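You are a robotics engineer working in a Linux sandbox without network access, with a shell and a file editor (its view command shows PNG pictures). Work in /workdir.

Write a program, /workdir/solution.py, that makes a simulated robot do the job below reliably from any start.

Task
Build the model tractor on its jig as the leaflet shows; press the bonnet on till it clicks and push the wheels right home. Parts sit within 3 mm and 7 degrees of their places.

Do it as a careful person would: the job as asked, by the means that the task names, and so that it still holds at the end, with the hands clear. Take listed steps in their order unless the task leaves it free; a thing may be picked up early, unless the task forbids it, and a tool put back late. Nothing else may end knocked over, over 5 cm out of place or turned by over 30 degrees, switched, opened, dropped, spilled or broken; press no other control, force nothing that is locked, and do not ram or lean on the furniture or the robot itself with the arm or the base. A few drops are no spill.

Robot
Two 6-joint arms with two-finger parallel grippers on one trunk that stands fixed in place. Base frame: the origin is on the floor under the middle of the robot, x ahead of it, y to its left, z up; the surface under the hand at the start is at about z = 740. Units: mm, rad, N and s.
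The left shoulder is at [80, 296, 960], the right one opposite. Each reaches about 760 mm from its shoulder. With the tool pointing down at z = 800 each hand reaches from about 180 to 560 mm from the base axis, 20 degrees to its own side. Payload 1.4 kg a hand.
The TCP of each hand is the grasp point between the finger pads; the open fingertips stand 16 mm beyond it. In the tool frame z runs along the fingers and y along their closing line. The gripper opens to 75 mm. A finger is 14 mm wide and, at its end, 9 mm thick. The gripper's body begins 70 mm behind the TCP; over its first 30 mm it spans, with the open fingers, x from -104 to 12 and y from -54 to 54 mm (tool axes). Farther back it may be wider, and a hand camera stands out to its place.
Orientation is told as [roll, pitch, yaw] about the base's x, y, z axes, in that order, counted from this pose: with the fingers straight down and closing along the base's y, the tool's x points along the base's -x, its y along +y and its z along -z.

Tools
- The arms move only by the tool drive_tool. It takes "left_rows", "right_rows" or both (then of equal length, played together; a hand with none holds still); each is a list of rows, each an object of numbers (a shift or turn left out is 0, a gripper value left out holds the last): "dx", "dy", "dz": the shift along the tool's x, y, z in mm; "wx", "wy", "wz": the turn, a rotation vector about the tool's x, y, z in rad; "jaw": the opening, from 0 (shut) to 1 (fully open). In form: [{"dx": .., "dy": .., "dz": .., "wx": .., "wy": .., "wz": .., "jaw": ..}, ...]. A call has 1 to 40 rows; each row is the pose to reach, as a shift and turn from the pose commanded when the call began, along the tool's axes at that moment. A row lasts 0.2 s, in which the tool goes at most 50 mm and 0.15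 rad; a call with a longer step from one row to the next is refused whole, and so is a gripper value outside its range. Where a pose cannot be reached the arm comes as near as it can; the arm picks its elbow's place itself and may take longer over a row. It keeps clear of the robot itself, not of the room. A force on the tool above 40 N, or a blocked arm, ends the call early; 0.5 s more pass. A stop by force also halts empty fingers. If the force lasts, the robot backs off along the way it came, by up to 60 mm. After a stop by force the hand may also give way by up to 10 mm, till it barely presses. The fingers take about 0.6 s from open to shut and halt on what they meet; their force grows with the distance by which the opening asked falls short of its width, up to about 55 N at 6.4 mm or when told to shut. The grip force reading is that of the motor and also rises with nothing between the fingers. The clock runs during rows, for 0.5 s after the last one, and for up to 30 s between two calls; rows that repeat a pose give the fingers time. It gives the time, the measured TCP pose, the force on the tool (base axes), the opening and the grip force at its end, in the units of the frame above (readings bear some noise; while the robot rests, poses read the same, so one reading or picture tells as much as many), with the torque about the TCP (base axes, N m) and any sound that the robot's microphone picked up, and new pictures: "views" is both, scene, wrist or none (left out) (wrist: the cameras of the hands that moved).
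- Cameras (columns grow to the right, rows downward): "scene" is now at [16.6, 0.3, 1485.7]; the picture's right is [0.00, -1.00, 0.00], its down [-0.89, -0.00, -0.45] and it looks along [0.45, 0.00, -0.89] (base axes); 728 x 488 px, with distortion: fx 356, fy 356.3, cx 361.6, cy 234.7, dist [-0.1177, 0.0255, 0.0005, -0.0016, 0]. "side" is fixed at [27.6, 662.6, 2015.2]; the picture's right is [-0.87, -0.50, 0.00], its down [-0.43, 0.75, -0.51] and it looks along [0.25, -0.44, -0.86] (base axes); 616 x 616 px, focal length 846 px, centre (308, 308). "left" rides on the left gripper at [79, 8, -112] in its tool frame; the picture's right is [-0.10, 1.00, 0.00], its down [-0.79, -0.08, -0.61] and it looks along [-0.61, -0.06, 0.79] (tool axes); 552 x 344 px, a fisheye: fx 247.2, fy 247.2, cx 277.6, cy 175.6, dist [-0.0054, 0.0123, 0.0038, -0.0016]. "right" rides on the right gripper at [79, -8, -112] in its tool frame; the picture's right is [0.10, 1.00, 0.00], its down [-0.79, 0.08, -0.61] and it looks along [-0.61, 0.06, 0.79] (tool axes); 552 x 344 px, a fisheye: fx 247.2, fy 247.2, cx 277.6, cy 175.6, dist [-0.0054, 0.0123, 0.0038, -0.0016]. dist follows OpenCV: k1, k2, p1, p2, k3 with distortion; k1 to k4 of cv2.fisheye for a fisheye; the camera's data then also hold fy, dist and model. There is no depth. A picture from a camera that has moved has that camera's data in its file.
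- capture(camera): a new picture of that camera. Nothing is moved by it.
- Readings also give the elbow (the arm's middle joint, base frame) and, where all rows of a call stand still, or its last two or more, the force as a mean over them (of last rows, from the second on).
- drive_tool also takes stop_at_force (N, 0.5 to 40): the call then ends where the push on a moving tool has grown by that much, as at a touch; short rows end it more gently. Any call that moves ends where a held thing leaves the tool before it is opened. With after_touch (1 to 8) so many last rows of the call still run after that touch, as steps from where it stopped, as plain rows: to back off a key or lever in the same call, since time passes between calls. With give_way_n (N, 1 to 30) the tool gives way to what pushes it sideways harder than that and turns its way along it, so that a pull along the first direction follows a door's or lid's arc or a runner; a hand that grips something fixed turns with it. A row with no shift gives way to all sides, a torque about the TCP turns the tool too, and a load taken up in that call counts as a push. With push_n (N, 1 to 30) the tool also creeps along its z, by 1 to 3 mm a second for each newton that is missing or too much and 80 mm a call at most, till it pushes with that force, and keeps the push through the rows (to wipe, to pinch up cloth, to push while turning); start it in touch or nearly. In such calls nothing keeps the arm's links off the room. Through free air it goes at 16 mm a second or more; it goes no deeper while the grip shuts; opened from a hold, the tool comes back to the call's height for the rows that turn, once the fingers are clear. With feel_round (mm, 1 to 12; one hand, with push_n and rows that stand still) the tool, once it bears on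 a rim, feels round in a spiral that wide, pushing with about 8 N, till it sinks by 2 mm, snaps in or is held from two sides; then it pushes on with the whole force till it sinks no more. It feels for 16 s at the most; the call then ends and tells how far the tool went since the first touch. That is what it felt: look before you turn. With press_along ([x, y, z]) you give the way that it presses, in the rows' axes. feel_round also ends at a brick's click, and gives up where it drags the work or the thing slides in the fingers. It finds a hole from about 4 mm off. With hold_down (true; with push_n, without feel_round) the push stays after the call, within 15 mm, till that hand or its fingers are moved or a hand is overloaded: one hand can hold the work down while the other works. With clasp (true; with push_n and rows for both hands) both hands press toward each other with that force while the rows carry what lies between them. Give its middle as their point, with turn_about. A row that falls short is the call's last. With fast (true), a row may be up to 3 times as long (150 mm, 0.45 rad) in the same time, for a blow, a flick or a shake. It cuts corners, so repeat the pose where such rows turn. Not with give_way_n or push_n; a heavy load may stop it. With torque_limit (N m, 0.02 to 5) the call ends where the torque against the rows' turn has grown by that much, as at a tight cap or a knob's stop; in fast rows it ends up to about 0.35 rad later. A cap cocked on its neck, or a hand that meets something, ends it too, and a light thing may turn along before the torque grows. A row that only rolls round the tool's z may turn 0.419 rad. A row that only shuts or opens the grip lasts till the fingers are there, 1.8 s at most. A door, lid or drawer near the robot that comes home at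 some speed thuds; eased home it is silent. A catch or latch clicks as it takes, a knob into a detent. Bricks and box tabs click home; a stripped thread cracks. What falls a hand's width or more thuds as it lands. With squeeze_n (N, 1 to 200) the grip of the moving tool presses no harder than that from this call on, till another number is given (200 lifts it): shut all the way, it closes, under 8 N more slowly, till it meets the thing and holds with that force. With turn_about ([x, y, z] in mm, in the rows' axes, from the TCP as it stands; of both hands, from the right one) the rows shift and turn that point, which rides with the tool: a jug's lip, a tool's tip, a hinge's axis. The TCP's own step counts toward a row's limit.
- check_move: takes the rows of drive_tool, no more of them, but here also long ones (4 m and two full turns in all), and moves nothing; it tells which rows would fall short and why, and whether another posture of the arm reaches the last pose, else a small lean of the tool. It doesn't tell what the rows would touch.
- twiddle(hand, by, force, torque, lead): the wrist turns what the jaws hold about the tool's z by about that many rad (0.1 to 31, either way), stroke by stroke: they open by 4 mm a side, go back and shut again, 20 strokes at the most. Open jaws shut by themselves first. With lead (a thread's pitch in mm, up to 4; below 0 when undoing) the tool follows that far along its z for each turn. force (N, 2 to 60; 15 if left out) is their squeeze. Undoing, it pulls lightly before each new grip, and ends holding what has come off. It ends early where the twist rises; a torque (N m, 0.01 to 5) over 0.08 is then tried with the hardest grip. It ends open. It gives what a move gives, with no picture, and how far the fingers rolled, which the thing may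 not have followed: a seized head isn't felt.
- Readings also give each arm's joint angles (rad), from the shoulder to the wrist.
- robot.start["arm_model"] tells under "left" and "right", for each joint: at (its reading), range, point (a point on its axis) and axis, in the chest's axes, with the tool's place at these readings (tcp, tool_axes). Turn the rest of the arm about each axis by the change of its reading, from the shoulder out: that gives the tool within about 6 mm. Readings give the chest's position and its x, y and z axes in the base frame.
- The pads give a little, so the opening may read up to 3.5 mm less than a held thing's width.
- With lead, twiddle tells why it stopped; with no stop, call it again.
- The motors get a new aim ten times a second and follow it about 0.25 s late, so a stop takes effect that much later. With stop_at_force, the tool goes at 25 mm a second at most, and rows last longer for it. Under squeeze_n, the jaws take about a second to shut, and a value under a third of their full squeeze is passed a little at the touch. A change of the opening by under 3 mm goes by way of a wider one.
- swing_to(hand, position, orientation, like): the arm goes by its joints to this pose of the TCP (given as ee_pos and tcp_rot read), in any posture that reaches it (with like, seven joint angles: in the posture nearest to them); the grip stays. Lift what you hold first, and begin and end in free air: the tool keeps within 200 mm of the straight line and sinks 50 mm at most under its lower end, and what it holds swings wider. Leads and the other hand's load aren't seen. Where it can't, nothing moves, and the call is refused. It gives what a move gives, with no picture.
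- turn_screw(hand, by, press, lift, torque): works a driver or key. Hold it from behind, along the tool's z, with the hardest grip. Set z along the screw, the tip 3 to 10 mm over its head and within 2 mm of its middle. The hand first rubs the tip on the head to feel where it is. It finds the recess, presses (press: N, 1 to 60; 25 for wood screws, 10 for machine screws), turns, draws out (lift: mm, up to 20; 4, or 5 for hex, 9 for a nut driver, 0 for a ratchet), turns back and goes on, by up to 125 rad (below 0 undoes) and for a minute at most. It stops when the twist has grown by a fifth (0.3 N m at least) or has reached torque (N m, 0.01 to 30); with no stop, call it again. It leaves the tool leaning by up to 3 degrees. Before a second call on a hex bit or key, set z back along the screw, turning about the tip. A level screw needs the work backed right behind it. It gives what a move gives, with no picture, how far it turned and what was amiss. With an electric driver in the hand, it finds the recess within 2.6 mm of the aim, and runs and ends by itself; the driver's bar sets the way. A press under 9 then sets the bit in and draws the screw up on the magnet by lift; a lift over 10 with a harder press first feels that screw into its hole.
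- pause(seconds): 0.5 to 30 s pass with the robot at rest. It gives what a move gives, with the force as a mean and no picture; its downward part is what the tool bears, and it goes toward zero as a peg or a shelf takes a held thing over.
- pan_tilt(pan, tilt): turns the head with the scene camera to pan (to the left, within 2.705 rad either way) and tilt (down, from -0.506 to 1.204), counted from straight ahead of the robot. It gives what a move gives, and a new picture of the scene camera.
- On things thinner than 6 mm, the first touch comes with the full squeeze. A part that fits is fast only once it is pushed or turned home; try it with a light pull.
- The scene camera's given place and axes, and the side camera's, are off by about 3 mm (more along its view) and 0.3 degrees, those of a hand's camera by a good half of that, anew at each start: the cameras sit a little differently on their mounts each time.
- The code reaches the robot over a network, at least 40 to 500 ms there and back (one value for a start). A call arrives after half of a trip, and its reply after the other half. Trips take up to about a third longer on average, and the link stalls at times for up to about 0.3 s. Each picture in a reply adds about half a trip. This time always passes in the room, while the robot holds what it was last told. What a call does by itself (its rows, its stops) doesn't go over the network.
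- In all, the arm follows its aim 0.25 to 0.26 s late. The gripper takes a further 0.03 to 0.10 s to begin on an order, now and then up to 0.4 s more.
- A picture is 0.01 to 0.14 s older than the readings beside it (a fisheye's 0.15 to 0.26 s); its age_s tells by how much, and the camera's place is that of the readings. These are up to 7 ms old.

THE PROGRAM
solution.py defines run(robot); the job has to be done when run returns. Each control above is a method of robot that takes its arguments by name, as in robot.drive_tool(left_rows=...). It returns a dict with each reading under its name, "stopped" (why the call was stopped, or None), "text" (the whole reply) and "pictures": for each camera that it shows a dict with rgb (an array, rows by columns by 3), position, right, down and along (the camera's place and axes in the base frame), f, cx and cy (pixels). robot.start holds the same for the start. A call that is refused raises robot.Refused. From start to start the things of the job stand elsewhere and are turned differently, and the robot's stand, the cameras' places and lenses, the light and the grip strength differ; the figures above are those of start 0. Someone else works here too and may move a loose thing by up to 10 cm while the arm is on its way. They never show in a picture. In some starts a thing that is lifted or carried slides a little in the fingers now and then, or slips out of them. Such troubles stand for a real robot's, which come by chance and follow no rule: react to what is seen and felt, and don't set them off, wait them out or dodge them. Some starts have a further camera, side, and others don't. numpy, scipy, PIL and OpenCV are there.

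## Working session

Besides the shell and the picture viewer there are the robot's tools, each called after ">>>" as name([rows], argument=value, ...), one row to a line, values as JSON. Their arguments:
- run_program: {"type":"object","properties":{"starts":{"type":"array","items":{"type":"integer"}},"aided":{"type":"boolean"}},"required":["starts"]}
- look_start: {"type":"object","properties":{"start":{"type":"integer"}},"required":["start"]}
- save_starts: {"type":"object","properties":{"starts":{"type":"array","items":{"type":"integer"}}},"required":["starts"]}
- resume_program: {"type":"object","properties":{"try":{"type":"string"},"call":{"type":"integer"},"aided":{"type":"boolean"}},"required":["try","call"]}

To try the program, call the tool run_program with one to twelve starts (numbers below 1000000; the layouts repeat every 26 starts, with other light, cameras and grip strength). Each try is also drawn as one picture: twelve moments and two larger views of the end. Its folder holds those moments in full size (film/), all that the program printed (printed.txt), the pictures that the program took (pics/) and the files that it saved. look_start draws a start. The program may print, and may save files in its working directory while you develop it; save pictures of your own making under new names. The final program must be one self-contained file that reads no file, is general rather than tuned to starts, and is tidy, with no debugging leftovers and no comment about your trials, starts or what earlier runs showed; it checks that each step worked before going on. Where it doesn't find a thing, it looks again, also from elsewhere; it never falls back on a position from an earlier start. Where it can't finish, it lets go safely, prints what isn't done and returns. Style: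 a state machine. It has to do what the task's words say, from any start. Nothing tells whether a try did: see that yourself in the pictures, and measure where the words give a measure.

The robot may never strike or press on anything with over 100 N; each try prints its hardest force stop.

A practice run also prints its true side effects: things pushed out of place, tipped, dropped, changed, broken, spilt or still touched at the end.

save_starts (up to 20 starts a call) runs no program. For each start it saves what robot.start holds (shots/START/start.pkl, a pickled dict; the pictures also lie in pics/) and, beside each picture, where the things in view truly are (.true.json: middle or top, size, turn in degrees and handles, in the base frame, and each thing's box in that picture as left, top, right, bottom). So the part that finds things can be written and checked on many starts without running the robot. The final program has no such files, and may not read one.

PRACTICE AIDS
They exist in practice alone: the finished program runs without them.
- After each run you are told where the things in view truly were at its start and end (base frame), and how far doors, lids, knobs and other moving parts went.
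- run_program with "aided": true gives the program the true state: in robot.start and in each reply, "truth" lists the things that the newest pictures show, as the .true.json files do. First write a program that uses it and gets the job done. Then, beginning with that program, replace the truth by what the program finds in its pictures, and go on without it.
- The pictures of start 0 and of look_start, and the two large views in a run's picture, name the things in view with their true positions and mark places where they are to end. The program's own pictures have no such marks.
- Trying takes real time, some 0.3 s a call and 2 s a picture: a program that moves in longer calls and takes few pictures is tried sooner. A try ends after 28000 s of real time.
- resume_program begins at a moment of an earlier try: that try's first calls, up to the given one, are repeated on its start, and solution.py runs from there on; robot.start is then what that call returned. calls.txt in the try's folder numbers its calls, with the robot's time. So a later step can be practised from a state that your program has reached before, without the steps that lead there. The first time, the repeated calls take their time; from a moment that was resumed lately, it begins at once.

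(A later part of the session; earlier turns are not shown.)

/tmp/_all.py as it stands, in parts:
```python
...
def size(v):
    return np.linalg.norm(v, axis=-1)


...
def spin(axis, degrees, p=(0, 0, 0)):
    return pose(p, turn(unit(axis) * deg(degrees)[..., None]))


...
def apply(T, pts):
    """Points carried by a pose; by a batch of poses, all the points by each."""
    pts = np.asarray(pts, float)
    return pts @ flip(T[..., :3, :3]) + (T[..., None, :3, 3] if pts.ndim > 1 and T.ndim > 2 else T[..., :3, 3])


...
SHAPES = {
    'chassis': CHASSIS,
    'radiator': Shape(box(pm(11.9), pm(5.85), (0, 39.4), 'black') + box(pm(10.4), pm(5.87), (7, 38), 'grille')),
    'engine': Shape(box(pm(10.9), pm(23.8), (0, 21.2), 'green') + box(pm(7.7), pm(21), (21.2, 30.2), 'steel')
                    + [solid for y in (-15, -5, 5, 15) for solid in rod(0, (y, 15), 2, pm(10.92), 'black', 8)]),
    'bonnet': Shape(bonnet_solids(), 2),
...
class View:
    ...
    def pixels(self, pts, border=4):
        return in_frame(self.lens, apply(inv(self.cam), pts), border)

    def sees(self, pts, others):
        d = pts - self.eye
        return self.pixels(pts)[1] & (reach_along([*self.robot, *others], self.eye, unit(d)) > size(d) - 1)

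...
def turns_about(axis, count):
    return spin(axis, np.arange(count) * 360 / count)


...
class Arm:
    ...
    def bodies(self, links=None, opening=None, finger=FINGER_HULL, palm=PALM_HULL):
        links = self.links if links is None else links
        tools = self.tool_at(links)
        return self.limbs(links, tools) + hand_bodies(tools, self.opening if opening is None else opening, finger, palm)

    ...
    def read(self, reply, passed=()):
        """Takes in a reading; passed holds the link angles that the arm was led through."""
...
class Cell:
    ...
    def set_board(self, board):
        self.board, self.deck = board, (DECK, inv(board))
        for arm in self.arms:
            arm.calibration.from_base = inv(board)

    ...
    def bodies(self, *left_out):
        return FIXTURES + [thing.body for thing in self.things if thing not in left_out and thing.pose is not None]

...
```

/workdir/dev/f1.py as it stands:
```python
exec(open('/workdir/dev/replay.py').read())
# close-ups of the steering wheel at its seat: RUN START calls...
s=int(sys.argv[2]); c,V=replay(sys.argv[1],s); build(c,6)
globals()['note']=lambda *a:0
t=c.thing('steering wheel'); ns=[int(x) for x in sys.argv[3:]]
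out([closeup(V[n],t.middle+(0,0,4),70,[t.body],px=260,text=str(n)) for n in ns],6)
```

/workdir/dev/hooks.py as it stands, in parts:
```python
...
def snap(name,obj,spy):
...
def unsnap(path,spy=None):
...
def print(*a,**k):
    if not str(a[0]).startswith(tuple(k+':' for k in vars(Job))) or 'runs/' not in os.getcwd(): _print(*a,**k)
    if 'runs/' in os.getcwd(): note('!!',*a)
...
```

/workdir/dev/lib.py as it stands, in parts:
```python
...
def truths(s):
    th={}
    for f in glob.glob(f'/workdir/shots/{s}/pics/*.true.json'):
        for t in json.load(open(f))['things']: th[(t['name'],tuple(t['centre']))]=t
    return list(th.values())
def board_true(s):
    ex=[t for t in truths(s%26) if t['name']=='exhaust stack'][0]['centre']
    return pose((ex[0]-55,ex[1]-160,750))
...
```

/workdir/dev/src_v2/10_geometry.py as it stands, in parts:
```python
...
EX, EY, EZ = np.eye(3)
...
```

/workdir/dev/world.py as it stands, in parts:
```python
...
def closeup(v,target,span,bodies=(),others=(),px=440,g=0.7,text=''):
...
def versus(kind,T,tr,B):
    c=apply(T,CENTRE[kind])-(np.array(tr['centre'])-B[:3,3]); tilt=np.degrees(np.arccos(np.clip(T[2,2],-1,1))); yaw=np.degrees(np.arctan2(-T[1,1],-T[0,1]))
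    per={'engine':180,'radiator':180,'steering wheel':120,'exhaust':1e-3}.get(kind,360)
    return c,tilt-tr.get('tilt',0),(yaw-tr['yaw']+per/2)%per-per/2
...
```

```bash
cd /workdir && OMP_NUM_THREADS=1 timeout 500 python3 -u dev/f1.py 046 312 428 432 438 496 509 518 519 522 523 526 527 531 532 537 538 570 571 613 | cat; cat src/70_plan.py | sed -n 1,140p
```

```text
# ----------------------------------------------------------------------------------------------
# Grasps, and the order of grasps that takes a part from where it is to its slot
# ----------------------------------------------------------------------------------------------
def roof_pinch(degrees, x, line, width, price):
    """A pinch on a mudguard's roof, at some angle from its top."""
    R = spin(EX, degrees)[:3, :3]
    return R @ (x, 0, 48.4 if line is EZ else 45) - 9 * EZ, R @ line, width, price


# Where the pads may meet a part: the point between them, the closing line, the width, and a price.
PINCHES = {
    'engine': [((0, 0, 18), EX, 21.8, 0), ((0, 10, 18), EX, 21.8, 0.3), ((0, 0, 14), EY, 47.6, 0.2),
               ((0, 0, 15.1), EZ, 30.2, 0.4)],
    'radiator': [((0, 0, 29), EX, 23.8, 0), ((0, 0, 31), EY, 11.7, 0.2), ((0, 0, 20), EX, 23.8, 0.2),
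                 ((0, 0, 9), EY, 11.7, 0.4)],
    'bonnet': [((0, y, 13), EX, 36.2, price) for y, price in ((0, 0), (-18, 0.2), (18, 0.9))],
    'exhaust': [((0, 0, 27), EX, 11.6, 0), ((0, 0, 17), EX, 11.6, 0.4)],
    'seat': [((0, -7, 23), EX, 27.1, 0), ((0, -11.5, 31), EY, 4.8, 0.8), ((0, -1, 19), EY, 25.4, 1.5),
             ((0, -11.5, 32), EX, 26.6, 0.8), ((0, 0, 7), EX, 13.7, 0.3), ((0, 0, 7), EY, 13.7, 0.3)],
    'steering wheel': [((0, 0, 9.7), swung(EZ, deg(a), EX), 33.8, 0) for a in (0, 15, 30, 45)],
    'mudguard': [((7.4, 0, 28), EY, 63.8, 4.5), ((12, 0, 28), EY, 63.8, 4.8), ((0, 0, 10), EX, 3.6, 0.3)]
    + [roof_pinch(a, 7.4, EX, 18.4, 0.2 + abs(a) / 60) for a in (0, -25, 25)]
    + [roof_pinch(a, 11, EZ, 3.0, 0.4) for a in range(-33, 34, 11)],
    'front wheel': [((0, 0, 0), EY, 47.0, 0), ((0, 0, 16), EX, 11.9, 0.2), ((0, 0, 19.5), EX, 11.9, 1.0)],
    'rear wheel': [((0, 0, 32), EX, 20.5, 0), ((0, 0, 35.5), EX, 20.5, 0.5), ((0, 0, 37.5), EX, 20.5, 1.0)],
}
EDGE_PINCHES = (('mudguard', 63.8), ('seat', 25.4))  # squeezed hard between thin edges, a part may roll out
BACK_OFF, DESCENT = 42.0, 45.0
LIFT, HOVERS = 25.0, (21.0, 17.0, 13.0)
SPARE_TO_TAKE, SPARE_TO_LEAVE, SPARED_IF_TIGHT = 14.0, 8.0, 7.0
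REGRASP_PRICE = 3.0
LEANS = pose(9 * EZ) @ spin(EX, np.array([0, -9, 9, -18, 18])) @ pose(-9 * EZ)


def open_for(width, spare=SPARE_TO_TAKE):
    return np.minimum(width + spare, FULL_OPENING)


@lru_cache
def grasps(kind):
    """Tool poses in the part's frame that hold it, with their widths and prices."""
    rows = []
    for point, line, width, price in PINCHES[kind]:
        for angle, y in product(range(0, 360, 5), (line, -line)):
            fingers = swung(line, deg(angle), unit(np.cross(line, EY if abs(line[0]) > 0.99 else EX)))
            depth, extra = (11, 0.4) if angle % 10 else (6, 0)
            axes = np.stack([np.cross(y, fingers), y, fingers], 1)
            rows.append((pose(point - depth * fingers, axes), width, price + extra))
    tools, widths, prices = map(np.array, zip(*rows))
    part = Obstacles([(SHAPES[kind], pose())])
    good = np.ones(len(tools), bool)
    for back, opening, room in ((0, widths + 1, -1.2), (2, open_for(widths), 2.5), (BACK_OFF, 0, 3)):
        good &= part.distance(hand_bodies(backed(tools, back), opening), 6.0) > room
    return SimpleNamespace(tools=tools[good], widths=widths[good], prices=prices[good])


def backed(tools, distance=BACK_OFF):
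    return tools @ pose(-distance * EZ)


def shortfall(value, good, least, stretch=1e-9):
    """A price that grows to 1 as a value falls from good to least, and steeply for a last stretch below that."""
    price = (np.maximum(good - value, 0) / (good - least)) ** 2 + 4 * np.maximum(least - value, 0) / stretch
    return np.where(value < least - stretch, np.inf, price)


class Choices:
    """What each grasp costs an arm with a part at some sites, for each turn that leaves the part as it is
    and each lean of the hand that the closing fingers would even out.

    The prices begin as lower bounds; the room round the hand is checked only at sites that are asked about."""

    def __init__(self, cell, arm, thing, sites, some, way_out, spare, overshoot, leans):
        self.cell, self.arm, self.obstacles = cell, arm, Obstacles(cell.bodies(thing))
        self.way_out, self.way_on = way_out, -overshoot * unit(way_out)
        turns = symmetries(thing.kind)
        self.places, self.leans = sites[:, None] @ np.tile(turns, (len(leans), 1, 1)), np.repeat(leans, len(turns), 0)
        self.some, self.openings = some, open_for(some.widths, np.array([[spare], [spare - SPARED_IF_TIGHT]]))
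        self.prices = np.full(self.places.shape[:2] + some.widths.shape, np.inf)
        self.tight = np.zeros(self.prices.shape, np.int8)
        which = np.nonzero(self.places[:, :, 2, :3] @ some.tools[:, :3, 2].T < 0.2)
        tools = self.tools(*which)
        near = arm.chain.ik(cell.board @ tools)[1] > 0
        which, tools = tuple(index[near] for index in which), tools[near]
        if len(tools):
            ground = hand_height(tools, self.openings[0, which[2]])
            uneven = np.abs(self.leans[which[1], 1, 2]) * (some.widths[which[2]] + 15)
            self.prices[which] = (shortfall(ground, 3.0, -0.5, 1.5) + 3 * shortfall(-uneven, 0, -9) ** 0.5
                                  + 0.8 * np.maximum(tools[:, 2, 2] + 0.7, 0) + arm.dislike(tools))
        self.exact, self.least = np.isinf(self.prices), self.prices.min(1)

    def tools(self, site, turns, grasp):
        return self.places[site, turns] @ self.some.tools[grasp] @ self.leans[turns]

    def step(self, kind, site, grasp):
        best = self.prices[site, :, grasp].argmin()
        return SimpleNamespace(kind=kind, arm=self.arm, place=self.places[site, best], lean=self.leans[best],
                               grasp=self.some.tools[grasp], width=self.some.widths[grasp],
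                               opening=self.openings[self.tight[site, best, grasp], grasp])

    def crowding(self, tools, openings, grace, stretch):
        """A price for the nearness of other things to the hand, as it comes and goes."""
        prices = np.zeros(len(tools))
        for passed in (tools, backed(tools, BACK_OFF / 2), backed(tools), shifted(tools, self.way_out)):
            good = np.isfinite(prices)
            room = self.obstacles.distance(hand_bodies(passed[good], openings[good]), 9.0)
            prices[good] += shortfall(room + grace[good], 9.0, 0.5, stretch) / 2
        return prices

    def check(self, site):
        """Makes the least prices at a site exact; tells whether any was not."""
        prices, exact = self.prices[site], self.exact[site]
        for rounds in count():
            which = np.nonzero(~exact[prices.argmin(0), np.arange(prices.shape[1])])[0]
            if len(which) == 0:
                self.least[site] = prices.min(0)
                return rounds > 0
            turns = prices[:, which].argmin(0)
            tools, openings = self.tools(site, turns, which), self.openings[0, which]
            ends = np.stack([tools, backed(tools), shifted(tools, self.way_out), shifted(tools, self.way_on)])
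            links, margin = self.arm.links_for(ends, 1)
            bulk = corners(self.arm.limbs(links[:3], ends[:3]) + [(PALM_HULL, ends[:3])])
            whole = np.concatenate([bulk, corners(hand_bodies(ends[:3], openings)[:2])], -2)
            grace = 1.5 * np.isinf(self.some.prices[which])
            extra = shortfall(margin.min(0) + grace / 75, 0.2, 0.05, 0.025)
            extra += shortfall(ground_distance(bulk).min((0, 2)) + grace, 15, 5, 4)
            extra += shortfall(furniture_distance(whole).min((0, 2)) + grace, 25, 1, 2)
            extra += shortfall(self.arm.trunk_room(links[[1, 2]], openings).min(0) + 2 * grace, 30, 6, 3)
            rest, crowding = np.isfinite(extra), np.full(len(which), np.inf)
            room = self.obstacles.distance(hand_bodies(tools[rest], self.some.widths[which[rest]]), 3.0)
            extra[rest] += 2 * shortfall(room + grace[rest] / 2, 3.0, 0.3, 2.0)
            for tight, stretch in enumerate((0.1, 2.3)):
                rest = np.isfinite(extra) & np.isinf(crowding)
                openings = self.openings[tight, which[rest]]
                crowding[rest] = 2.5 * tight + self.crowding(tools[rest], openings, grace[rest], stretch)
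                self.tight[site, turns[rest], which[rest]] = tight
            prices[turns, which] += extra + crowding
            exact[turns, which] = True
```

View /workdir/v/a.png

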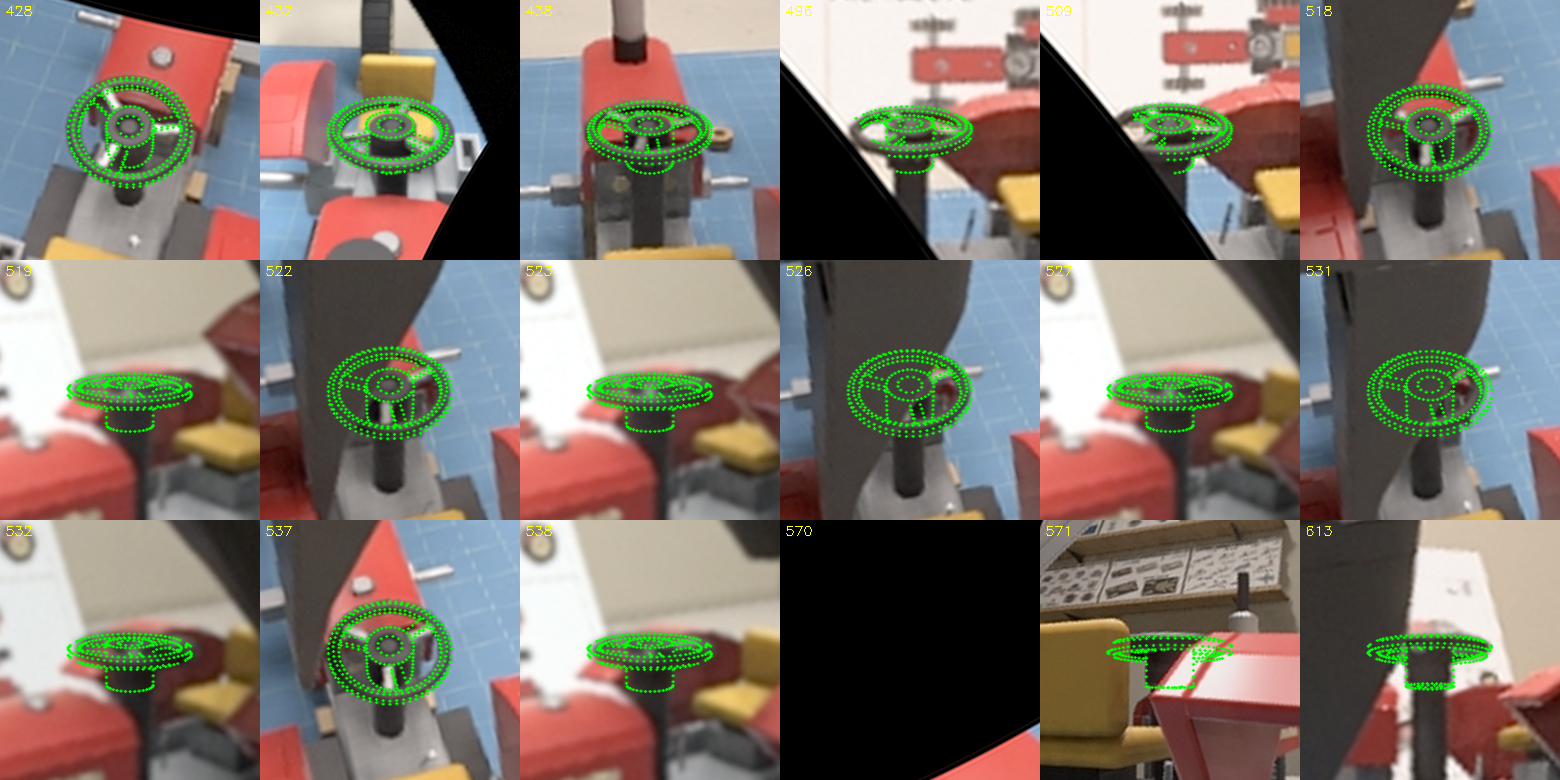

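```bash
cd /workdir && sed -n 30,200p src/52_search.py; sed -n 1,60p dev/lib.py
```

```text
@lru_cache
def rests(kind):
    """The turns in which a part can lie on level ground, each with the angle that it takes to tip it over."""
    shape, found = SHAPES[kind], []
    hulls = [ConvexHull(v) for v, _ in shape.solids]
    centre = np.average([hull.points.mean(0) for hull in hulls], 0, [hull.volume for hull in hulls])
    for plane in np.unique(ConvexHull(shape.corners).equations.round(3), axis=0):
        down, height = unit(plane[:3]), -plane[:3] @ centre - plane[3]
        R = Rotation.align_vectors([-EZ], [down])[0].as_matrix()
        pts = (shape.corners - centre) @ R.T
        feet = pts[pts[:, 2] < 0.25 - height, :2]
        found.append((np.degrees(np.arctan2(-ConvexHull(feet, qhull_options='QJ').equations[:, 2].max(), height)), R))
    kept = []
    for steadiness, R in sorted(found, key=lambda rest: -rest[0]):
        if steadiness > 3 and all((symmetries(kind)[:, :3, :3] @ other[2] @ R[2]).max() < 0.93 for _, other in kept):
            kept.append((steadiness, R))
    return kept


@lru_cache
def resting_turns(kind):
    """Poses about the part's middle: each way to rest, turned round the vertical in steps."""
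    kept = np.zeros((0, 4, 4))
    for T in np.concatenate([turns_about(EZ, 24) @ pose(R=R) for _, R in rests(kind)]):
        if np.einsum('nij,sij->ns', kept, T @ symmetries(kind)).max(initial=0) < 2 + 2 * np.cos(deg(11)):
            kept = np.concatenate([kept, [T]])
    return kept @ pose(-SHAPES[kind].middle)


class Patch:
    """What a view shows on a level grid: the evidence, from -1 to 1, for something of a given paint."""

    def __init__(self, view, middle, half, step, others):
        self.eye, self.step, (nx, ny) = view.eye, step, np.round(np.broadcast_to(half, 2) / step).astype(int)
        self.pts = middle + step * np.moveaxis(np.mgrid[-nx:nx + 1, -ny:ny + 1, :1][..., 0], 0, -1)
        uv, self.open = view.pixels(self.pts)
        self.like = lru_cache(None)(partial(likeness, cv2.GaussianBlur(view.colours(uv), (0, 0), 0.6)))
        d = self.pts - view.eye
        below = self.pts + d * (self.pts[..., 2:] - TABLE_Z / 2) / np.maximum(-d[..., 2:], 1e-3)
        beyond = beyond_mat(below)
        leaflet = (below[..., 0] > 235) & (np.abs(below[..., 1]) < 260)
        areas = [('mat', beyond < 10), ('line', beyond < 10), ('table', beyond > -10), ('wood', np.abs(beyond) < 12),
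                 ('grey', leaflet), ('floor', leaflet | (below[..., 0] < TABLE_FRONT + 8))]
        self.usual, self.maps = reduce(np.maximum, (self.like(paint) * area for paint, area in areas)), {}
        for body in view.robot:
            self.allow_for(*body, 2 if view.lens.fisheye else 40)
        for body in others:
            self.allow_for(*body)

    def window(self, shape, T, border, more=0):
        """The ranges of cells that a body may cover, and some more, kept off the border."""
        d, eye = apply(T, shape.corners) - self.eye, self.eye - self.pts[0, 0]
        cells = (eye - d * eye[2] / np.minimum(d[:, 2:], -1))[:, :2] / self.step
        lo = np.clip(cells.min(0).astype(int) - more, border, np.array(self.open.shape) - border - 1)
        hi = np.clip(cells.max(0).astype(int) + 2 + more, lo + 1, np.array(self.open.shape) - border)
        return slice(lo[0], hi[0]), slice(lo[1], hi[1])

    def allow_for(self, shape, T, doubt=2):
        """A known body hides the grid where it is nearer, and its paints are no evidence where it is farther."""
        more = int(1 + doubt / self.step)
        window = self.window(shape, T, 0, more + 1)
        d = self.pts[window] - self.eye
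        reach = reach_along([(shape, T)], self.eye, d.reshape(-1, 3)).reshape(d.shape[:2])
        if np.isfinite(reach).any():
            reach = ndimage.minimum_filter(reach, 1 + 2 * more)
            self.open[window] &= reach > 1
            for paint in set(shape.paints):
                self.usual[window] = np.maximum(self.usual[window], self.like(paint)[window] * np.isfinite(reach))
            self.maps = {}

    def evidence(self, paints):
        if paints not in self.maps:
            maps = [(self.like(paint) - self.usual) * self.open for paint in paints]
            self.maps[paints] = np.dstack(maps).astype(np.float32)
        return self.maps[paints]

    def spots(self, kind):
        """Where the paint of a part gathers, most first."""
        evidence = ndimage.grey_opening(np.maximum(self.evidence((MAIN_PAINTS[kind],))[..., 0], 0), 2)
        evidence *= (self.pts[..., 0] < 245) | (np.abs(self.pts[..., 1]) > 260)
        width = 0.4 * SHAPES[kind].radius / self.step
        heaps = ndimage.gaussian_filter(evidence, width)
        tops = (heaps == ndimage.maximum_filter(heaps, int(3 * width))) & (heaps > 0.08)
        return self.pts[tops][np.argsort(-heaps[tops])]

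    def scores(self, shape, T, span):
        """The area (mm2) that a body explains, for each shift by up to span cells; and the area that it shows."""
        window, paints = self.window(shape, T, span), tuple(sorted(set(shape.paints)))
        d = self.pts[window] - self.eye
        met = shape.paints_met(apply(inv(T), self.eye), d.reshape(-1, 3) @ T[:3, :3]).reshape(d.shape[:2])
        evidence = self.evidence(paints)[tuple(slice(side.start - span, side.stop + span) for side in window)]
        scores = cv2.matchTemplate(evidence, (met[..., None] == paints).astype(np.float32), cv2.TM_CCORR)
        return scores * self.step ** 2, ((met != '') & self.open[window]).sum() * self.step ** 2


def match(shape, T, patches, doubt):
    """The level shift of a pose, up to doubt (mm), that explains most; with that area and its share of the body's."""
    step = patches[0].step
    span = int(doubt / step)
    scores, shown = map(sum, zip(*(patch.scores(shape, T, span) for patch in patches)))
    best = np.unravel_index(scores.argmax(), scores.shape)
    return SimpleNamespace(pose=shifted(T, np.r_[np.array(best) - span, 0] * step), area=scores[best],
                           quality=scores[best] / (shown + 30), shown=shown)


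def right_way_up(T, views):
    """A radiator's pose with its plain, darker end as the foot; unchanged where the views do not tell."""
    lighter = 0.0
    for view in views:
        facing = unit(apply(inv(T), view.eye))[1]
        pts = np.array([[(x, 5.85 * np.sign(facing), z) for x in range(-7, 8)] for z in (3, 4.5, 34.9, 36.4)])
        uv, inside = view.pixels(apply(T, pts))
        foot, top = np.log(view.colours(uv).reshape(2, -1).mean(1) + 10)
        lighter += (foot - top) * (abs(facing) > 0.3 and inside.all() and view.trust == 1)
    return T @ spin(EX, 180, (0, 0, SHAPES['radiator'].hi[2])) if lighter > 0.1 * T[2, 2] else T


def recognise(kind, spot, views, others, doubt):
    """The best pose for a part near a spot."""
    shape = SHAPES[kind]
    step = max(shape.radius / 26, min(size(spot - view.eye) / view.lens.f[0] for view in views))
    patches = [Patch(view, spot, 1.7 * shape.radius + doubt, step, others) for view in views]
    props = min([abs(beyond_mat(spot))] + [other.outside(apply(inv(T), spot)) for other, T in others])

    def rated(found, lean, factor=1.0):
        found.lean, upright = lean, found.pose[2, 2] > 0.85
        found.worth = found.area * factor * (1 - 0.1 * size(lean)) * (1 + upright * step / shape.radius)
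        return found

    def tried(T, doubt, lean=0 * EZ):
        return rated(match(shape, set_down(shape, T), patches, doubt), lean)

    def fitted(found, prior, factor):
        fit = fit_edges(shape, found.pose, views, others, prior)
        found = rated(match(shape, fit.pose, patches, 0), found.lean, factor * (0.3 + fit.share))
        found.share = fit.share
        return found

    def best_of(some, count):
        return sorted(some, key=lambda found: -found.worth)[:count]

    def leant(found):
        for _ in range(4):
            about = pose(apply(found.pose, shape.middle))
            found, before = best_of([found] + [
                tried(about @ pose(R=turn(w)) @ inv(about) @ found.pose, 3 * step, found.lean + w * (1, 1, 0))
                for w in np.vstack([np.eye(3), -np.eye(3)]) * deg([10, 10, 6])], 1)[0], found
            if found is before:
                break
        return found

    level = best_of([tried(T, doubt) for T in pose(spot) @ resting_turns(kind)], 12)
    level = [found for i, found in enumerate(level) if all(
        apart(found.pose, other.pose @ symmetries(kind))[1].min() > 20 for other in level[:i])][:4]
    fits = [fitted(found, leeway((step, step, 0.3), (0.7, 0.7, 6)), 1.0) for found in
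            best_of([tried(found.pose, 3 * step) for found in level], 4)]
    if props < shape.radius + doubt:
        fits += [fitted(found, leeway(1.5 * step, 4), 0.95) for found in best_of(map(leant, level), 3)]
    found = best_of(fits, 1)[0]
    if kind == 'radiator':
        found.pose = right_way_up(found.pose, views)
    return found
import glob, json, pickle, os, sys, time
_src = ''.join(open(f).read() + '\n\n' for f in sorted(glob.glob('/workdir/src/*.py')))
open('/tmp/_all.py','w').write(_src)
exec(compile(_src, '/tmp/_all.py', 'exec'))
sys.path.insert(0,'/workdir')
from mont import mont
norm=lambda v:float(np.linalg.norm(v))
np.set_printoptions(precision=2, suppress=True, linewidth=170)
def loadpic(f):
    f=f[:-4] if f.endswith('.png') else f
    d=json.load(open(f+'.json')); d['rgb']=cv2.imread(f+'.png')[:,:,::-1].copy()
    for k in ('position','right','down','along'): d[k]=np.array(d[k])
    return d
def campose(d):
    R=np.stack([d['right'],d['down'],d['along']],1); u,s,vt=np.linalg.svd(R)
    return pose(d['position'],u@vt)
def save(f,rgb): cv2.imwrite(f,np.clip(rgb,0,255).astype(np.uint8)[:,:,::-1] if rgb.ndim==3 else np.clip(rgb,0,255).astype(np.uint8))
def truths(s):
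    th={}
    for f in glob.glob(f'/workdir/shots/{s}/pics/*.true.json'):
        for t in json.load(open(f))['things']: th[(t['name'],tuple(t['centre']))]=t
    return list(th.values())
def board_true(s):
    ex=[t for t in truths(s%26) if t['name']=='exhaust stack'][0]['centre']
    return pose((ex[0]-55,ex[1]-160,750))
def plot(series,w=900,h=220,title=''):
    im=np.full((h,w,3),255,np.uint8); al=np.concatenate([np.asarray(s,float) for s in series]); lo,hi=al.min(),al.max()+1e-9
    cols=[(255,0,0),(0,0,255),(0,150,0),(200,0,200),(0,160,160),(120,120,0)]
    if lo<0<hi: y=int(h-10-(0-lo)/(hi-lo)*(h-20)); cv2.line(im,(0,y),(w,y),(200,200,200))
    for s,c in zip(series,cols):
        p=np.stack([np.linspace(10,w-10,len(s)),h-10-(np.asarray(s)-lo)/(hi-lo)*(h-20)],1).astype(np.int32)
        cv2.polylines(im,[p],False,c,1)
        for q in p: cv2.circle(im,tuple(map(int,q)),2,c,-1)
    cv2.putText(im,f'{title} [{lo:.3g},{hi:.3g}]',(5,15),0,0.5,(0,0,0)); return im
def scatter(sets,w=450,h=260,title=''):
    im=np.full((h,w,3),255,np.uint8); al=np.concatenate([np.asarray(s,float) for s in sets]); lo,hi=al.min(0),al.max(0)+1e-9
    f=lambda p:(int(10+(p[0]-lo[0])/(hi[0]-lo[0])*(w-20)),int(h-10-(p[1]-lo[1])/(hi[1]-lo[1])*(h-20)))
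    for x in range(-100,101,10): cv2.line(im,f((x,lo[1])),f((x,hi[1])),(225,225,225) if x else (150,150,150))
    for y in range(-100,101,5): cv2.line(im,f((lo[0],y)),f((hi[0],y)),(225,225,225) if y else (150,150,150))
    for s,c in zip(sets,[(255,0,0),(0,0,255),(0,150,0),(200,0,200),(0,160,160),(120,120,0)]):
        for p in s: cv2.circle(im,f(p),2,c,-1)
    cv2.putText(im,f'{title} {lo.round(0)} {hi.round(0)}',(5,15),0,0.45,(0,0,0)); return im
def lastrun(s): return sorted(glob.glob(f'/workdir/runs/*_start{s}'),key=lambda f:int(os.path.basename(f).split('_')[0]))[-1]
def survey(files=('survey1.pkl',)):
    V=[]
    for fn in files:
        for (s,side),(st,B,C,D) in pickle.load(open('/workdir/dev/'+fn,'rb')).items():
            for x in D: V.append(dict(s=s,side=side,f=x['f'],T=x['T'],H=x['H'],r=x['r']))
    return V
def pin(v,target,size,px=500,up=None):
    """pinhole close-up toward target (board frame), 'size' mm across; returns image and projector"""
    d=loadpic(v['f']); L=Lens(d); T=v['T']; z=np.asarray(target,float)-T[:3,3]; dist=norm(z); z=unit(z)
    up=np.asarray(up if up is not None else (EZ if z[2]>-0.93 else EX),float); x=unit(np.cross(z,up)); y=np.cross(z,x)
    R=np.stack([x,y,z],1); f=px*dist/size; g=(np.arange(px)-px/2+0.5)/f
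    rays=np.stack([*np.meshgrid(g,g),np.ones((px,px))],-1)@R.T@T[:3,:3]
    uv=L.project(rays).astype(np.float32); im=cv2.remap(d['rgb'],uv[...,0],uv[...,1],cv2.INTER_LANCZOS4)[:,:,::-1].copy()
    def proj(p):
        c=(np.asarray(p,float)-T[:3,3])@R; return c[...,:2]/c[...,2:]*f+px/2-0.5
    return im,proj
def seen(v,p,margin=25):
```

```bash
cd /workdir && cat dev/hooks.py | head -60; ls runs/045_start280 | grep snap | head -60 | tr '\n' ' '; ls runs | sed 's/_start.*//' | uniq -c | tail -12; df -h . | tail -1
```

```text
# ---- development hooks (never in the final file) ----
import pickle, glob, os, time, json
np.set_printoptions(precision=1, suppress=True, linewidth=170)
NAMES={'engine block':'engine','radiator':'radiator','exhaust stack':'exhaust','steering wheel':'steering wheel','tractor seat':'seat','mudguard':'mudguard','big rear wheel':'rear wheel','small front wheel':'front wheel','bonnet':'bonnet','tractor chassis':'chassis'}
CENTRE={'bonnet':(0,0,16),'seat':(0,-0.8,19),'mudguard':(7,0,20.2),'engine':(0,0,15),'radiator':(0,0,20),'steering wheel':(0,0,6),'exhaust':(0,0,26),'front wheel':(0,0,0),'rear wheel':(0,0,0),'chassis':(0,0,66)}
def from_truth(t,B):
    kind=NAMES[t['name']]; R=spin(EZ,t['yaw']+90)
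    if t.get('tilt',0)>45:
        if kind in('mudguard','engine'): R=R@spin(EY,-90 if abs(t['tilt']-90)<20 or kind=='engine' else 60)
        if kind=='radiator': R=R@spin(EX,90)
        if kind=='seat': R=R@spin(EX,69)
    return kind,pose(np.array(t['centre'])-B[:3,3])@R@pose(-np.array(CENTRE[kind],float))
_files={}
class Spy:
    def __init__(self,robot,count=0): self.__dict__.update(robot=robot,count=count,start=robot.start,Refused=robot.Refused,last=robot.start,truth=robot.start.get('truth'),file=None,skips=0)
    def __getattr__(self,name):
        f=getattr(self.robot,name)
        def call(**k):
            self.count+=1; r=f(**k); self.last=r
            if r.get('truth'): self.truth=r['truth']
            if name!='drive_tool' and 'heard' in r['text']: note('   >>',self.count,name,first(r['text'])[:100])
            if name=='drive_tool':
                t=first(r['text']).strip(' |')
                if t and (t!=self.__dict__.get('said') or 'heard' in t): note('   >>',self.count,t[:300])
                self.said=t; self.force={s:r[s+'_force'] for s in ('left','right')}
            for cam,p in (r.get('pictures') or {}).items():
                fs=sorted(glob.glob(f'pics/*_{cam}.png'),key=lambda f:int(f[5:].split('_')[0]))
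                if fs: _files[id(p['rgb'])]=(p['rgb'],os.path.abspath(fs[-1])); self.file=fs[-1]
            for key in list(_files)[:-80]: del _files[key]
            return r
        return call
def _shapes():
    d={k:v for k,v in globals().items() if isinstance(v,Shape)}; d.update({'S'+k:v for k,v in SHAPES.items()}); d.update({'F%d'%i:f[0] for i,f in enumerate(FIXTURES)}); d.update({'slot%d'%i:s for i,s in enumerate(SLOTS)}); return d
def snap(name,obj,spy):
    ids={id(v):k for k,v in _shapes().items()}
    class P(pickle.Pickler):
        def persistent_id(self,o):
            if o is spy: return ('robot',)
            if isinstance(o,type) and globals().get(o.__name__) is o and o.__module__==Shape.__module__: return ('class',o.__name__)
            if id(o) in ids: return ('shape',ids[id(o)])
            if isinstance(o,np.ndarray) and id(o) in _files: return ('rgb',_files[id(o)][1])
    with open(f'snap_{spy.count:04d}_{name}.pkl'.replace(' ',''),'wb') as f: P(f).dump(obj)
def unsnap(path,spy=None):
    sh=_shapes()
    class U(pickle.Unpickler):
        def persistent_load(self,k):
            if k[0]=='robot': return spy
            if k[0]=='class': return globals()[k[1]]
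            if k[0]=='shape': return sh[k[1]]
            if not os.path.exists(k[1]): return np.zeros((488,728,3) if 'scene' in k[1] else (344,552,3),np.uint8)
            rgb=cv2.imread(k[1])[:,:,::-1].copy(); _files[id(rgb)]=(rgb,k[1]); return rgb
    path=sorted(glob.glob(path))[-1]
    if spy: spy.count=int(os.path.basename(path).split('_')[1])
    o=U(open(path,'rb')).load()
    if spy:
        job=o[0]
        for a in job.cell.arms:
            if a.side+'_ee_pos' in spy.start: assert apart(a.chain.fk(a.q),read_pose(spy.start,a.side))[0]<4,'snapshot does not match the call'
    return o
def show(T,ref=None):
snap_0000_set_up.pkl snap_0036_choose.pkl snap_0037_examine.pkl snap_0043_plan.pkl snap_0043_take.pkl snap_0052_insert.pkl snap_0052_plan.pkl snap_0058_enter.pkl snap_0066_push_home.pkl snap_0074_release.pkl snap_0080_choose.pkl snap_0080_tick_off.pkl snap_0085_examine.pkl snap_0088_choose.pkl snap_0088_recover.pkl snap_0091_examine.pkl snap_0105_choose.pkl snap_0105_recover.pkl snap_0133_choose.pkl snap_0134_examine.pkl snap_0143_choose.pkl snap_0143_recover.pkl snap_0146_examine.pkl snap_0149_choose.pkl snap_0149_recover.pkl snap_0152_examine.pkl snap_0158_plan.pkl snap_0158_take.pkl snap_0167_recover.pkl snap_0178_hand_over.pkl snap_0178_plan.pkl snap_0193_insert.pkl snap_0193_plan.pkl snap_0201_enter.pkl snap_0213_recover.pkl snap_0226_insert.pkl snap_0226_plan.pkl snap_0232_enter.pkl snap_0240_recover.pkl snap_0253_plan.pkl snap_0253_put_down.pkl snap_0268_plan.pkl snap_0268_take.pkl snap_0282_insert.pkl snap_0282_plan.pkl snap_0288_enter.pkl snap_0296_push_home.pkl snap_0308_release.pkl snap_0314_choose.pkl snap_0314_tick_off.pkl snap_0319_examine.pkl snap_0325_plan.pkl snap_0325_take.pkl snap_0336_insert.pkl snap_0336_plan.pkl snap_0342_enter.pkl snap_0358_push_home.pkl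 snap_0362_release.pkl snap_0368_choose.pkl snap_0368_tick_off.pkl      10 034
      1 035
      5 036
     10 037
     10 038
     10 039
     10 040
     10 041
      4 043
     10 044
     12 045
     12 046
/dev/vda        252G   16G   66G  20% /
```

```bash
cd /workdir && cat > dev/f3.py <<'E'
exec(open('/workdir/dev/world.py').read())
# dataset: steering wheel at its examination (pose before, views, truth) and at its release
globals()['note']=lambda *a:0
D=[]
for d in sorted(glob.glob('/workdir/runs/03[789]_start*')+glob.glob('/workdir/runs/04[045]_start*')):
    s=int(d.split('start')[1]); tr=[t for t in truths(s%26) if t['name']=='steering wheel'][0]
    fs=sorted(glob.glob(d+'/snap_*_take.pkl'))
    for f in fs[3:]:
        try: job=unsnap(f)[0]
        except Exception as e: print(f,e); break
        if job.part.kind=='steering wheel':
            c=job.cell; c.set_board(c.board); t=job.part
            pts=apply(t.place,t.shape.skin)
            vs=[v for v in c.views if size(v.eye-t.middle)<290 and v.sees(pts,c.bodies(t)).mean()>0.7][-2:]
            D.append(f); 
            print(os.path.basename(d),os.path.basename(f),len(vs),'up %.1f'%t.place[2,2],versus(t.kind,t.place,tr,board_true(s)),tr.get('tilt'),flush=True)
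            break
pickle.dump(D,open('/workdir/dev/steer.pkl','wb'))
E
OMP_NUM_THREADS=1 timeout 550 python3 -u dev/f3.py | cut -c1-150
```

```text
037_start159 snap_0290_take.pkl 2 up 1.0 (array([ 0. , -0.3,  0.2]), np.float64(0.17357019927498937), np.float64(3.428414771821082)) 0
037_start162 snap_0344_take.pkl 2 up 1.0 (array([0.3, 0.1, 0.2]), np.float64(0.40263793611204135), np.float64(-0.1226270838927519)) 0
037_start164 snap_0267_take.pkl 2 up 1.0 (array([0.9, 0.8, 0.4]), np.float64(0.16423017161354622), np.float64(0.08897009914922194)) 0
037_start167 snap_0433_take.pkl 2 up 1.0 (array([ 0.5,  0. , -0.2]), np.float64(0.2787355193899505), np.float64(-1.2914122321469748)) 0
037_start169 snap_0311_take.pkl 2 up 1.0 (array([ 0.2, -0.2,  0. ]), np.float64(0.23741284593923306), np.float64(-0.5215976485078073)) 0
037_start171 snap_0450_take.pkl 2 up 1.0 (array([-0.1, -0.1, -0. ]), np.float64(1.4925537918571141), np.float64(-2.1657832416414067)) 7
037_start172 snap_0316_take.pkl 2 up 1.0 (array([ 0.5,  0.1, -0.2]), np.float64(0.054661139444869083), np.float64(2.9116356781576087)) 0
037_start174 snap_0280_take.pkl 2 up 1.0 (array([ 0.1, -0.1, -0.1]), np.float64(0.1756433274851058), np.float64(0.8587745924579337)) 0
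037_start175 snap_0519_take.pkl 2 up 1.0 (array([ 0.3, -0.1,  0.2]), np.float64(0.12444111959594129), np.float64(0.7906408904435835)) 0
037_start181 snap_0344_take.pkl 2 up 1.0 (array([0.2, 0. , 0.2]), np.float64(0.2847592992867944), np.float64(0.025181492706018105)) 0
038_start183 snap_0319_take.pkl 2 up 1.0 (array([0.4, 0. , 0.3]), np.float64(0.056345747861866614), np.float64(0.5760676203414619)) 0
038_start185 snap_0278_take.pkl 2 up 1.0 (array([ 0.3, -0.1, -0.2]), np.float64(0.28590313882728113), np.float64(-16.128259502467927)) 0
038_start188 snap_0349_take.pkl 2 up 1.0 (array([0.3, 0.1, 0.1]), np.float64(0.4798247057502717), np.float64(0.08594820800351499)) 0
038_start192 snap_0397_take.pkl 2 up 1.0 (array([-0.7,  0.2,  0.6]), np.float64(0.18307782644842394), np.float64(1.5532558593795756)) 0
038_start200 snap_0270_take.pkl 2 up 1.0 (array([ 0.2, -0. ,  0. ]), np.float64(0.3213783272378997), np.float64(-2.3889278702298498)) 0
038_start202 snap_0391_take.pkl 0 up 1.0 (array([1.2, 0.3, 0.1]), np.float64(0.07335050057647556), np.float64(-1.8166856204642556)) 0
038_start205 snap_0287_take.pkl 2 up 1.0 (array([0.4, 0.2, 0.1]), np.float64(0.12432908482711948), np.float64(-1.3284644444103577)) 0
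038_start206 snap_0355_take.pkl 2 up 1.0 (array([0.3, 0.1, 0.3]), np.float64(0.1676188153236089), np.float64(2.086778440919282)) 0
038_start207 snap_0375_take.pkl 2 up 1.0 (array([0.2, 0.1, 0.2]), np.float64(0.06890122998700761), np.float64(-0.01553815219467225)) 0
038_start211 snap_0370_take.pkl 2 up 1.0 (array([-0.1, -0.1,  0.6]), np.float64(0.08986021529438663), np.float64(0.492155870381481)) 0
039_start208 snap_0282_take.pkl 2 up 1.0 (array([0.1, 0.6, 0.6]), np.float64(1.6470774885366666), np.float64(48.31984523424369)) 7
039_start210 snap_0309_take.pkl 2 up 1.0 (array([0.2, 0. , 0.2]), np.float64(0.2516067210055599), np.float64(0.35837464593885215)) 0
039_start212 snap_0277_take.pkl 2 up 1.0 (array([ 0.6, -0.4, -0. ]), np.float64(0.28481927857086814), np.float64(-1.0596615171522927)) 0
039_start213 snap_0328_take.pkl 2 up 1.0 (array([ 53.1, -55.6,   0.1]), np.float64(0.26246321140178014), np.float64(1.3675675361710589)) 0
039_start215 snap_0297_take.pkl 2 up 1.0 (array([ 0.2, -0.1,  0.2]), np.float64(0.13954852838400833), np.float64(-1.8544357138459304)) 0
039_start216 snap_0288_take.pkl 2 up 1.0 (array([0.9, 0.9, 0.4]), np.float64(0.11084641439211687), np.float64(0.5115150228180028)) 0
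039_start217 snap_0306_take.pkl 2 up 1.0 (array([0.6, 0.4, 0.3]), np.float64(0.2499628883139779), np.float64(1.0779771885737972)) 0
039_start219 snap_0291_take.pkl 2 up 1.0 (array([ 0.7,  0.1, -0.1]), np.float64(0.3818683579325489), np.float64(-1.9814587300802557)) 0
039_start220 snap_0324_take.pkl 2 up 1.0 (array([-36.5,  52.7,   0.3]), np.float64(0.16022659433208028), np.float64(-0.0004152266673003169)) 0
039_start221 snap_0331_take.pkl 2 up 1.0 (array([ 0.2, -0.1,  0.2]), np.float64(0.22003536711564478), np.float64(-0.102368230520554)) 0
040_start222 snap_0598_take.pkl 2 up 1.0 (array([ 0.4, -0.1, -0.1]), np.float64(0.3224287411306769), np.float64(-0.01822466685050017)) 0
040_start223 snap_0329_take.pkl 2 up 1.0 (array([-0.3, -0.2,  0.2]), np.float64(0.974100511148416), np.float64(2.8240142695625536)) 7
040_start224 snap_0371_take.pkl 2 up 1.0 (array([ 0.3, -0. , -0.1]), np.float64(0.052659707563848614), np.float64(3.1045199622823247)) 0
040_start225 snap_0333_take.pkl 2 up 1.0 (array([0.1, 0.2, 0.2]), np.float64(1.3730921129000153), np.float64(-33.87239859555018)) 6
040_start227 snap_0288_take.pkl 2 up 1.0 (array([ 0.3, -0.1,  0.1]), np.float64(0.2277695641703602), np.float64(0.5025549672087521)) 0
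040_start229 snap_0307_take.pkl 2 up 1.0 (array([0.1, 0. , 0.1]), np.float64(0.23856585796848276), np.float64(-0.19126399436770214)) 0
040_start230 snap_0340_take.pkl 2 up 1.0 (array([ 0.6,  0.2, -0.1]), np.float64(0.22502402382940173), np.float64(1.063531190698086)) 0
040_start231 snap_0354_take.pkl 2 up 1.0 (array([0.5, 0.4, 0.2]), np.float64(0.25213752972831016), np.float64(0.2001227394220706)) 0
040_start232 snap_0351_take.pkl 2 up 1.0 (array([0.5, 0.1, 0.1]), np.float64(0.1572867185711599), np.float64(-0.24331007702068064)) 0
044_start270 snap_0337_take.pkl 2 up 1.0 (array([-0.6,  0.1,  0.2]), np.float64(0.2873992346815682), np.float64(0.9556948921121489)) 0
044_start271 snap_0285_take.pkl 2 up 1.0 (array([ 0.7,  0.4, -0. ]), np.float64(0.029397466414311995), np.float64(2.2728975344867806)) 0
044_start272 snap_0313_take.pkl 2 up 1.0 (array([ 7.9, 84.8,  0.1]), np.float64(0.13971887544398434), np.float64(-0.27916253670707647)) 0
```

```bash
cd /workdir && cat > dev/f4.py <<'E'
exec(open('/workdir/dev/world.py').read())
# dataset: steering wheel at its examination (pose before, views, truth)
globals()['note']=lambda *a:0
D=[]
want={}
for d in sorted(glob.glob('/workdir/runs/03[789]_start*')+glob.glob('/workdir/runs/04[045]_start*')):
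    s=int(d.split('start')[1]); tr=[t for t in truths(s%26) if t['name']=='steering wheel'][0]
    ticks=sorted(glob.glob(d+'/snap_*_tick_off.pkl'))
    if len(ticks)<6: continue
    n=lambda f:int(os.path.basename(f).split('_')[1])
    for f in [f for f in sorted(glob.glob(d+'/snap_*_take.pkl')) if n(f)>=n(ticks[4])][:2]:
        job=unsnap(f)[0]
        if job.part.kind=='steering wheel':
            c=job.cell; c.set_board(c.board); t=job.part
            pts=apply(t.place,t.shape.skin)
            vs=[v for v in c.views if size(v.eye-t.middle)<290 and v.sees(pts,c.bodies(t)).mean()>0.7][-2:]
            if vs: D.append((os.path.basename(d),s,t.place,vs,c.bodies(t),tr))
            break
    if len(D)%10==0: print(len(D),flush=True)
snap('x',D,SimpleNamespace(count=0)); os.rename('snap_0000_x.pkl','/workdir/dev/snap_0000_steer.pkl')
E
time OMP_NUM_THREADS=1 timeout 550 python3 -u dev/f4.py | cut -c1-150
```

```text
10
20
30
40
50
real	0m19.372s
user	0m16.706s
sys	0m1.281s
```

```bash
cd /workdir && cat > dev/f5.py <<'E'
exec(open('/workdir/dev/world.py').read())
globals()['note']=lambda *a:0
D=unsnap('/workdir/dev/snap_0000_steer.pkl')
def ridge(T,views,others,side=15,rs=(8.5,10,11.5,12.7)):
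    turned=T@turns_about(EZ,360); pts=apply(turned,[(0,-r,9.9) for r in rs]); ridges=0
    for view in views:
        colours=np.sqrt(view.colours(view.pixels(pts)[0])+25)
        before,after=(colours-np.roll(colours,k,0) for k in (-side,side))
        ridges+=np.sqrt(np.maximum((before*after).sum(-1),0))*view.sees(pts.reshape(-1,3),others).reshape(360,-1)
    r=ndimage.gaussian_filter1d(ridges.reshape(3,120,-1).sum((0,2)),2,mode='wrap')
    i=r.argmax(); rr=np.roll(r,-i)
    return turned[i],rr[15:-15].max()/r.max()
if __name__=='__main__':
  E=[]
  for name,s,T,vs,others,tr in D:
    B=board_true(s); y=lambda T:versus('steering wheel',T,tr,B)[2]
    T1,q=ridge(T,vs,others); T2,q2=ridge(T,vs,others,20)
    E.append((y(T),y(T1),q,y(T2),q2))
    if abs(E[-1][0])>3 or abs(E[-1][1])>2.5 or q>0.6: print(name,len(vs),np.array(E[-1]))
  E=np.array(E); print(len(E),np.abs(E).mean(0),np.abs(E).max(0),np.median(E,0))
E
OMP_NUM_THREADS=1 timeout 550 python3 -u dev/f5.py | cut -c1-150; grep -n "def apply" -A8 src/10_geometry.py
```

```text
037_start159 2 [3.4 0.4 0.2 0.4 0.2]
037_start174 2 [  0.9  -8.1   0.8 -10.1   1. ]
038_start185 2 [-16.1   3.9   1.  -19.1   1. ]
038_start200 2 [ -2.4  -9.4   0.7 -10.4   0.8]
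038_start205 2 [-1.3  4.7  0.7  5.7  0.8]
039_start208 2 [48.3 -0.6  0.3  0.4  0.4]
039_start213 2 [1.4 6.4 0.6 6.4 0.7]
040_start224 2 [3.1 2.1 0.3 1.1 0.4]
040_start225 2 [-33.9   0.3   0.3   0.3   0.4]
040_start231 2 [ 0.2  4.2  0.8 -6.8  0.9]
044_start271 2 [2.3 3.3 0.5 1.3 0.5]
044_start274 2 [0.4 3.4 0.5 2.4 0.6]
044_start277 2 [-37.4  -0.3   0.3  -0.3   0.3]
044_start278 2 [-1.9 -9.9  0.8 -9.9  0.9]
045_start283 2 [-1.5 -5.5  0.8 -7.5  0.9]
045_start304 2 [ 1.6 -7.4  0.8 -8.4  0.9]
59 [3.2 1.6 0.4 1.9 0.4] [48.3  9.9  1.  19.1  1. ] [0.  0.  0.3 0.  0.3]
47:def apply(T, pts):
48-    """Points carried by a pose; by a batch of poses, all the points by each."""
49-    pts = np.asarray(pts, float)
50-    return pts @ flip(T[..., :3, :3]) + (T[..., None, :3, 3] if pts.ndim > 1 and T.ndim > 2 else T[..., :3, 3])
51-
52-
53-def nudged(T, d):
54-    """T shifted by d[:3] and turned by d[3:] about its own origin, both in the outer axes."""
55-    return pose(T[..., :3, 3] + d[..., :3], turn(d[..., 3:]) @ T[..., :3, :3])
```

```bash
cd /workdir && cat > dev/f6.py <<'E'
__name__='x'
exec(open('/workdir/dev/f5.py').read())
ims=[]
for name,s,T,vs,others,tr in D:
    if name[-3:] in sys.argv[1:]:
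        B=board_true(s); y=versus('steering wheel',T,tr,B)[2]; Tt=T@spin(EZ,-y)
        for v in vs: ims+=[closeup(v,apply(T,(0,0,8)),50,[],px=260,text=name),closeup(v,apply(T,(0,0,8)),50,[(SHAPES['steering wheel'],Tt)],px=260)][:2 if v is vs[1] else 1]
out(ims,6)
E
OMP_NUM_THREADS=1 timeout 550 python3 -u dev/f6.py 174 185 200 205 213 278 304 208| cut -c1-150
```

```text
(no output)
```

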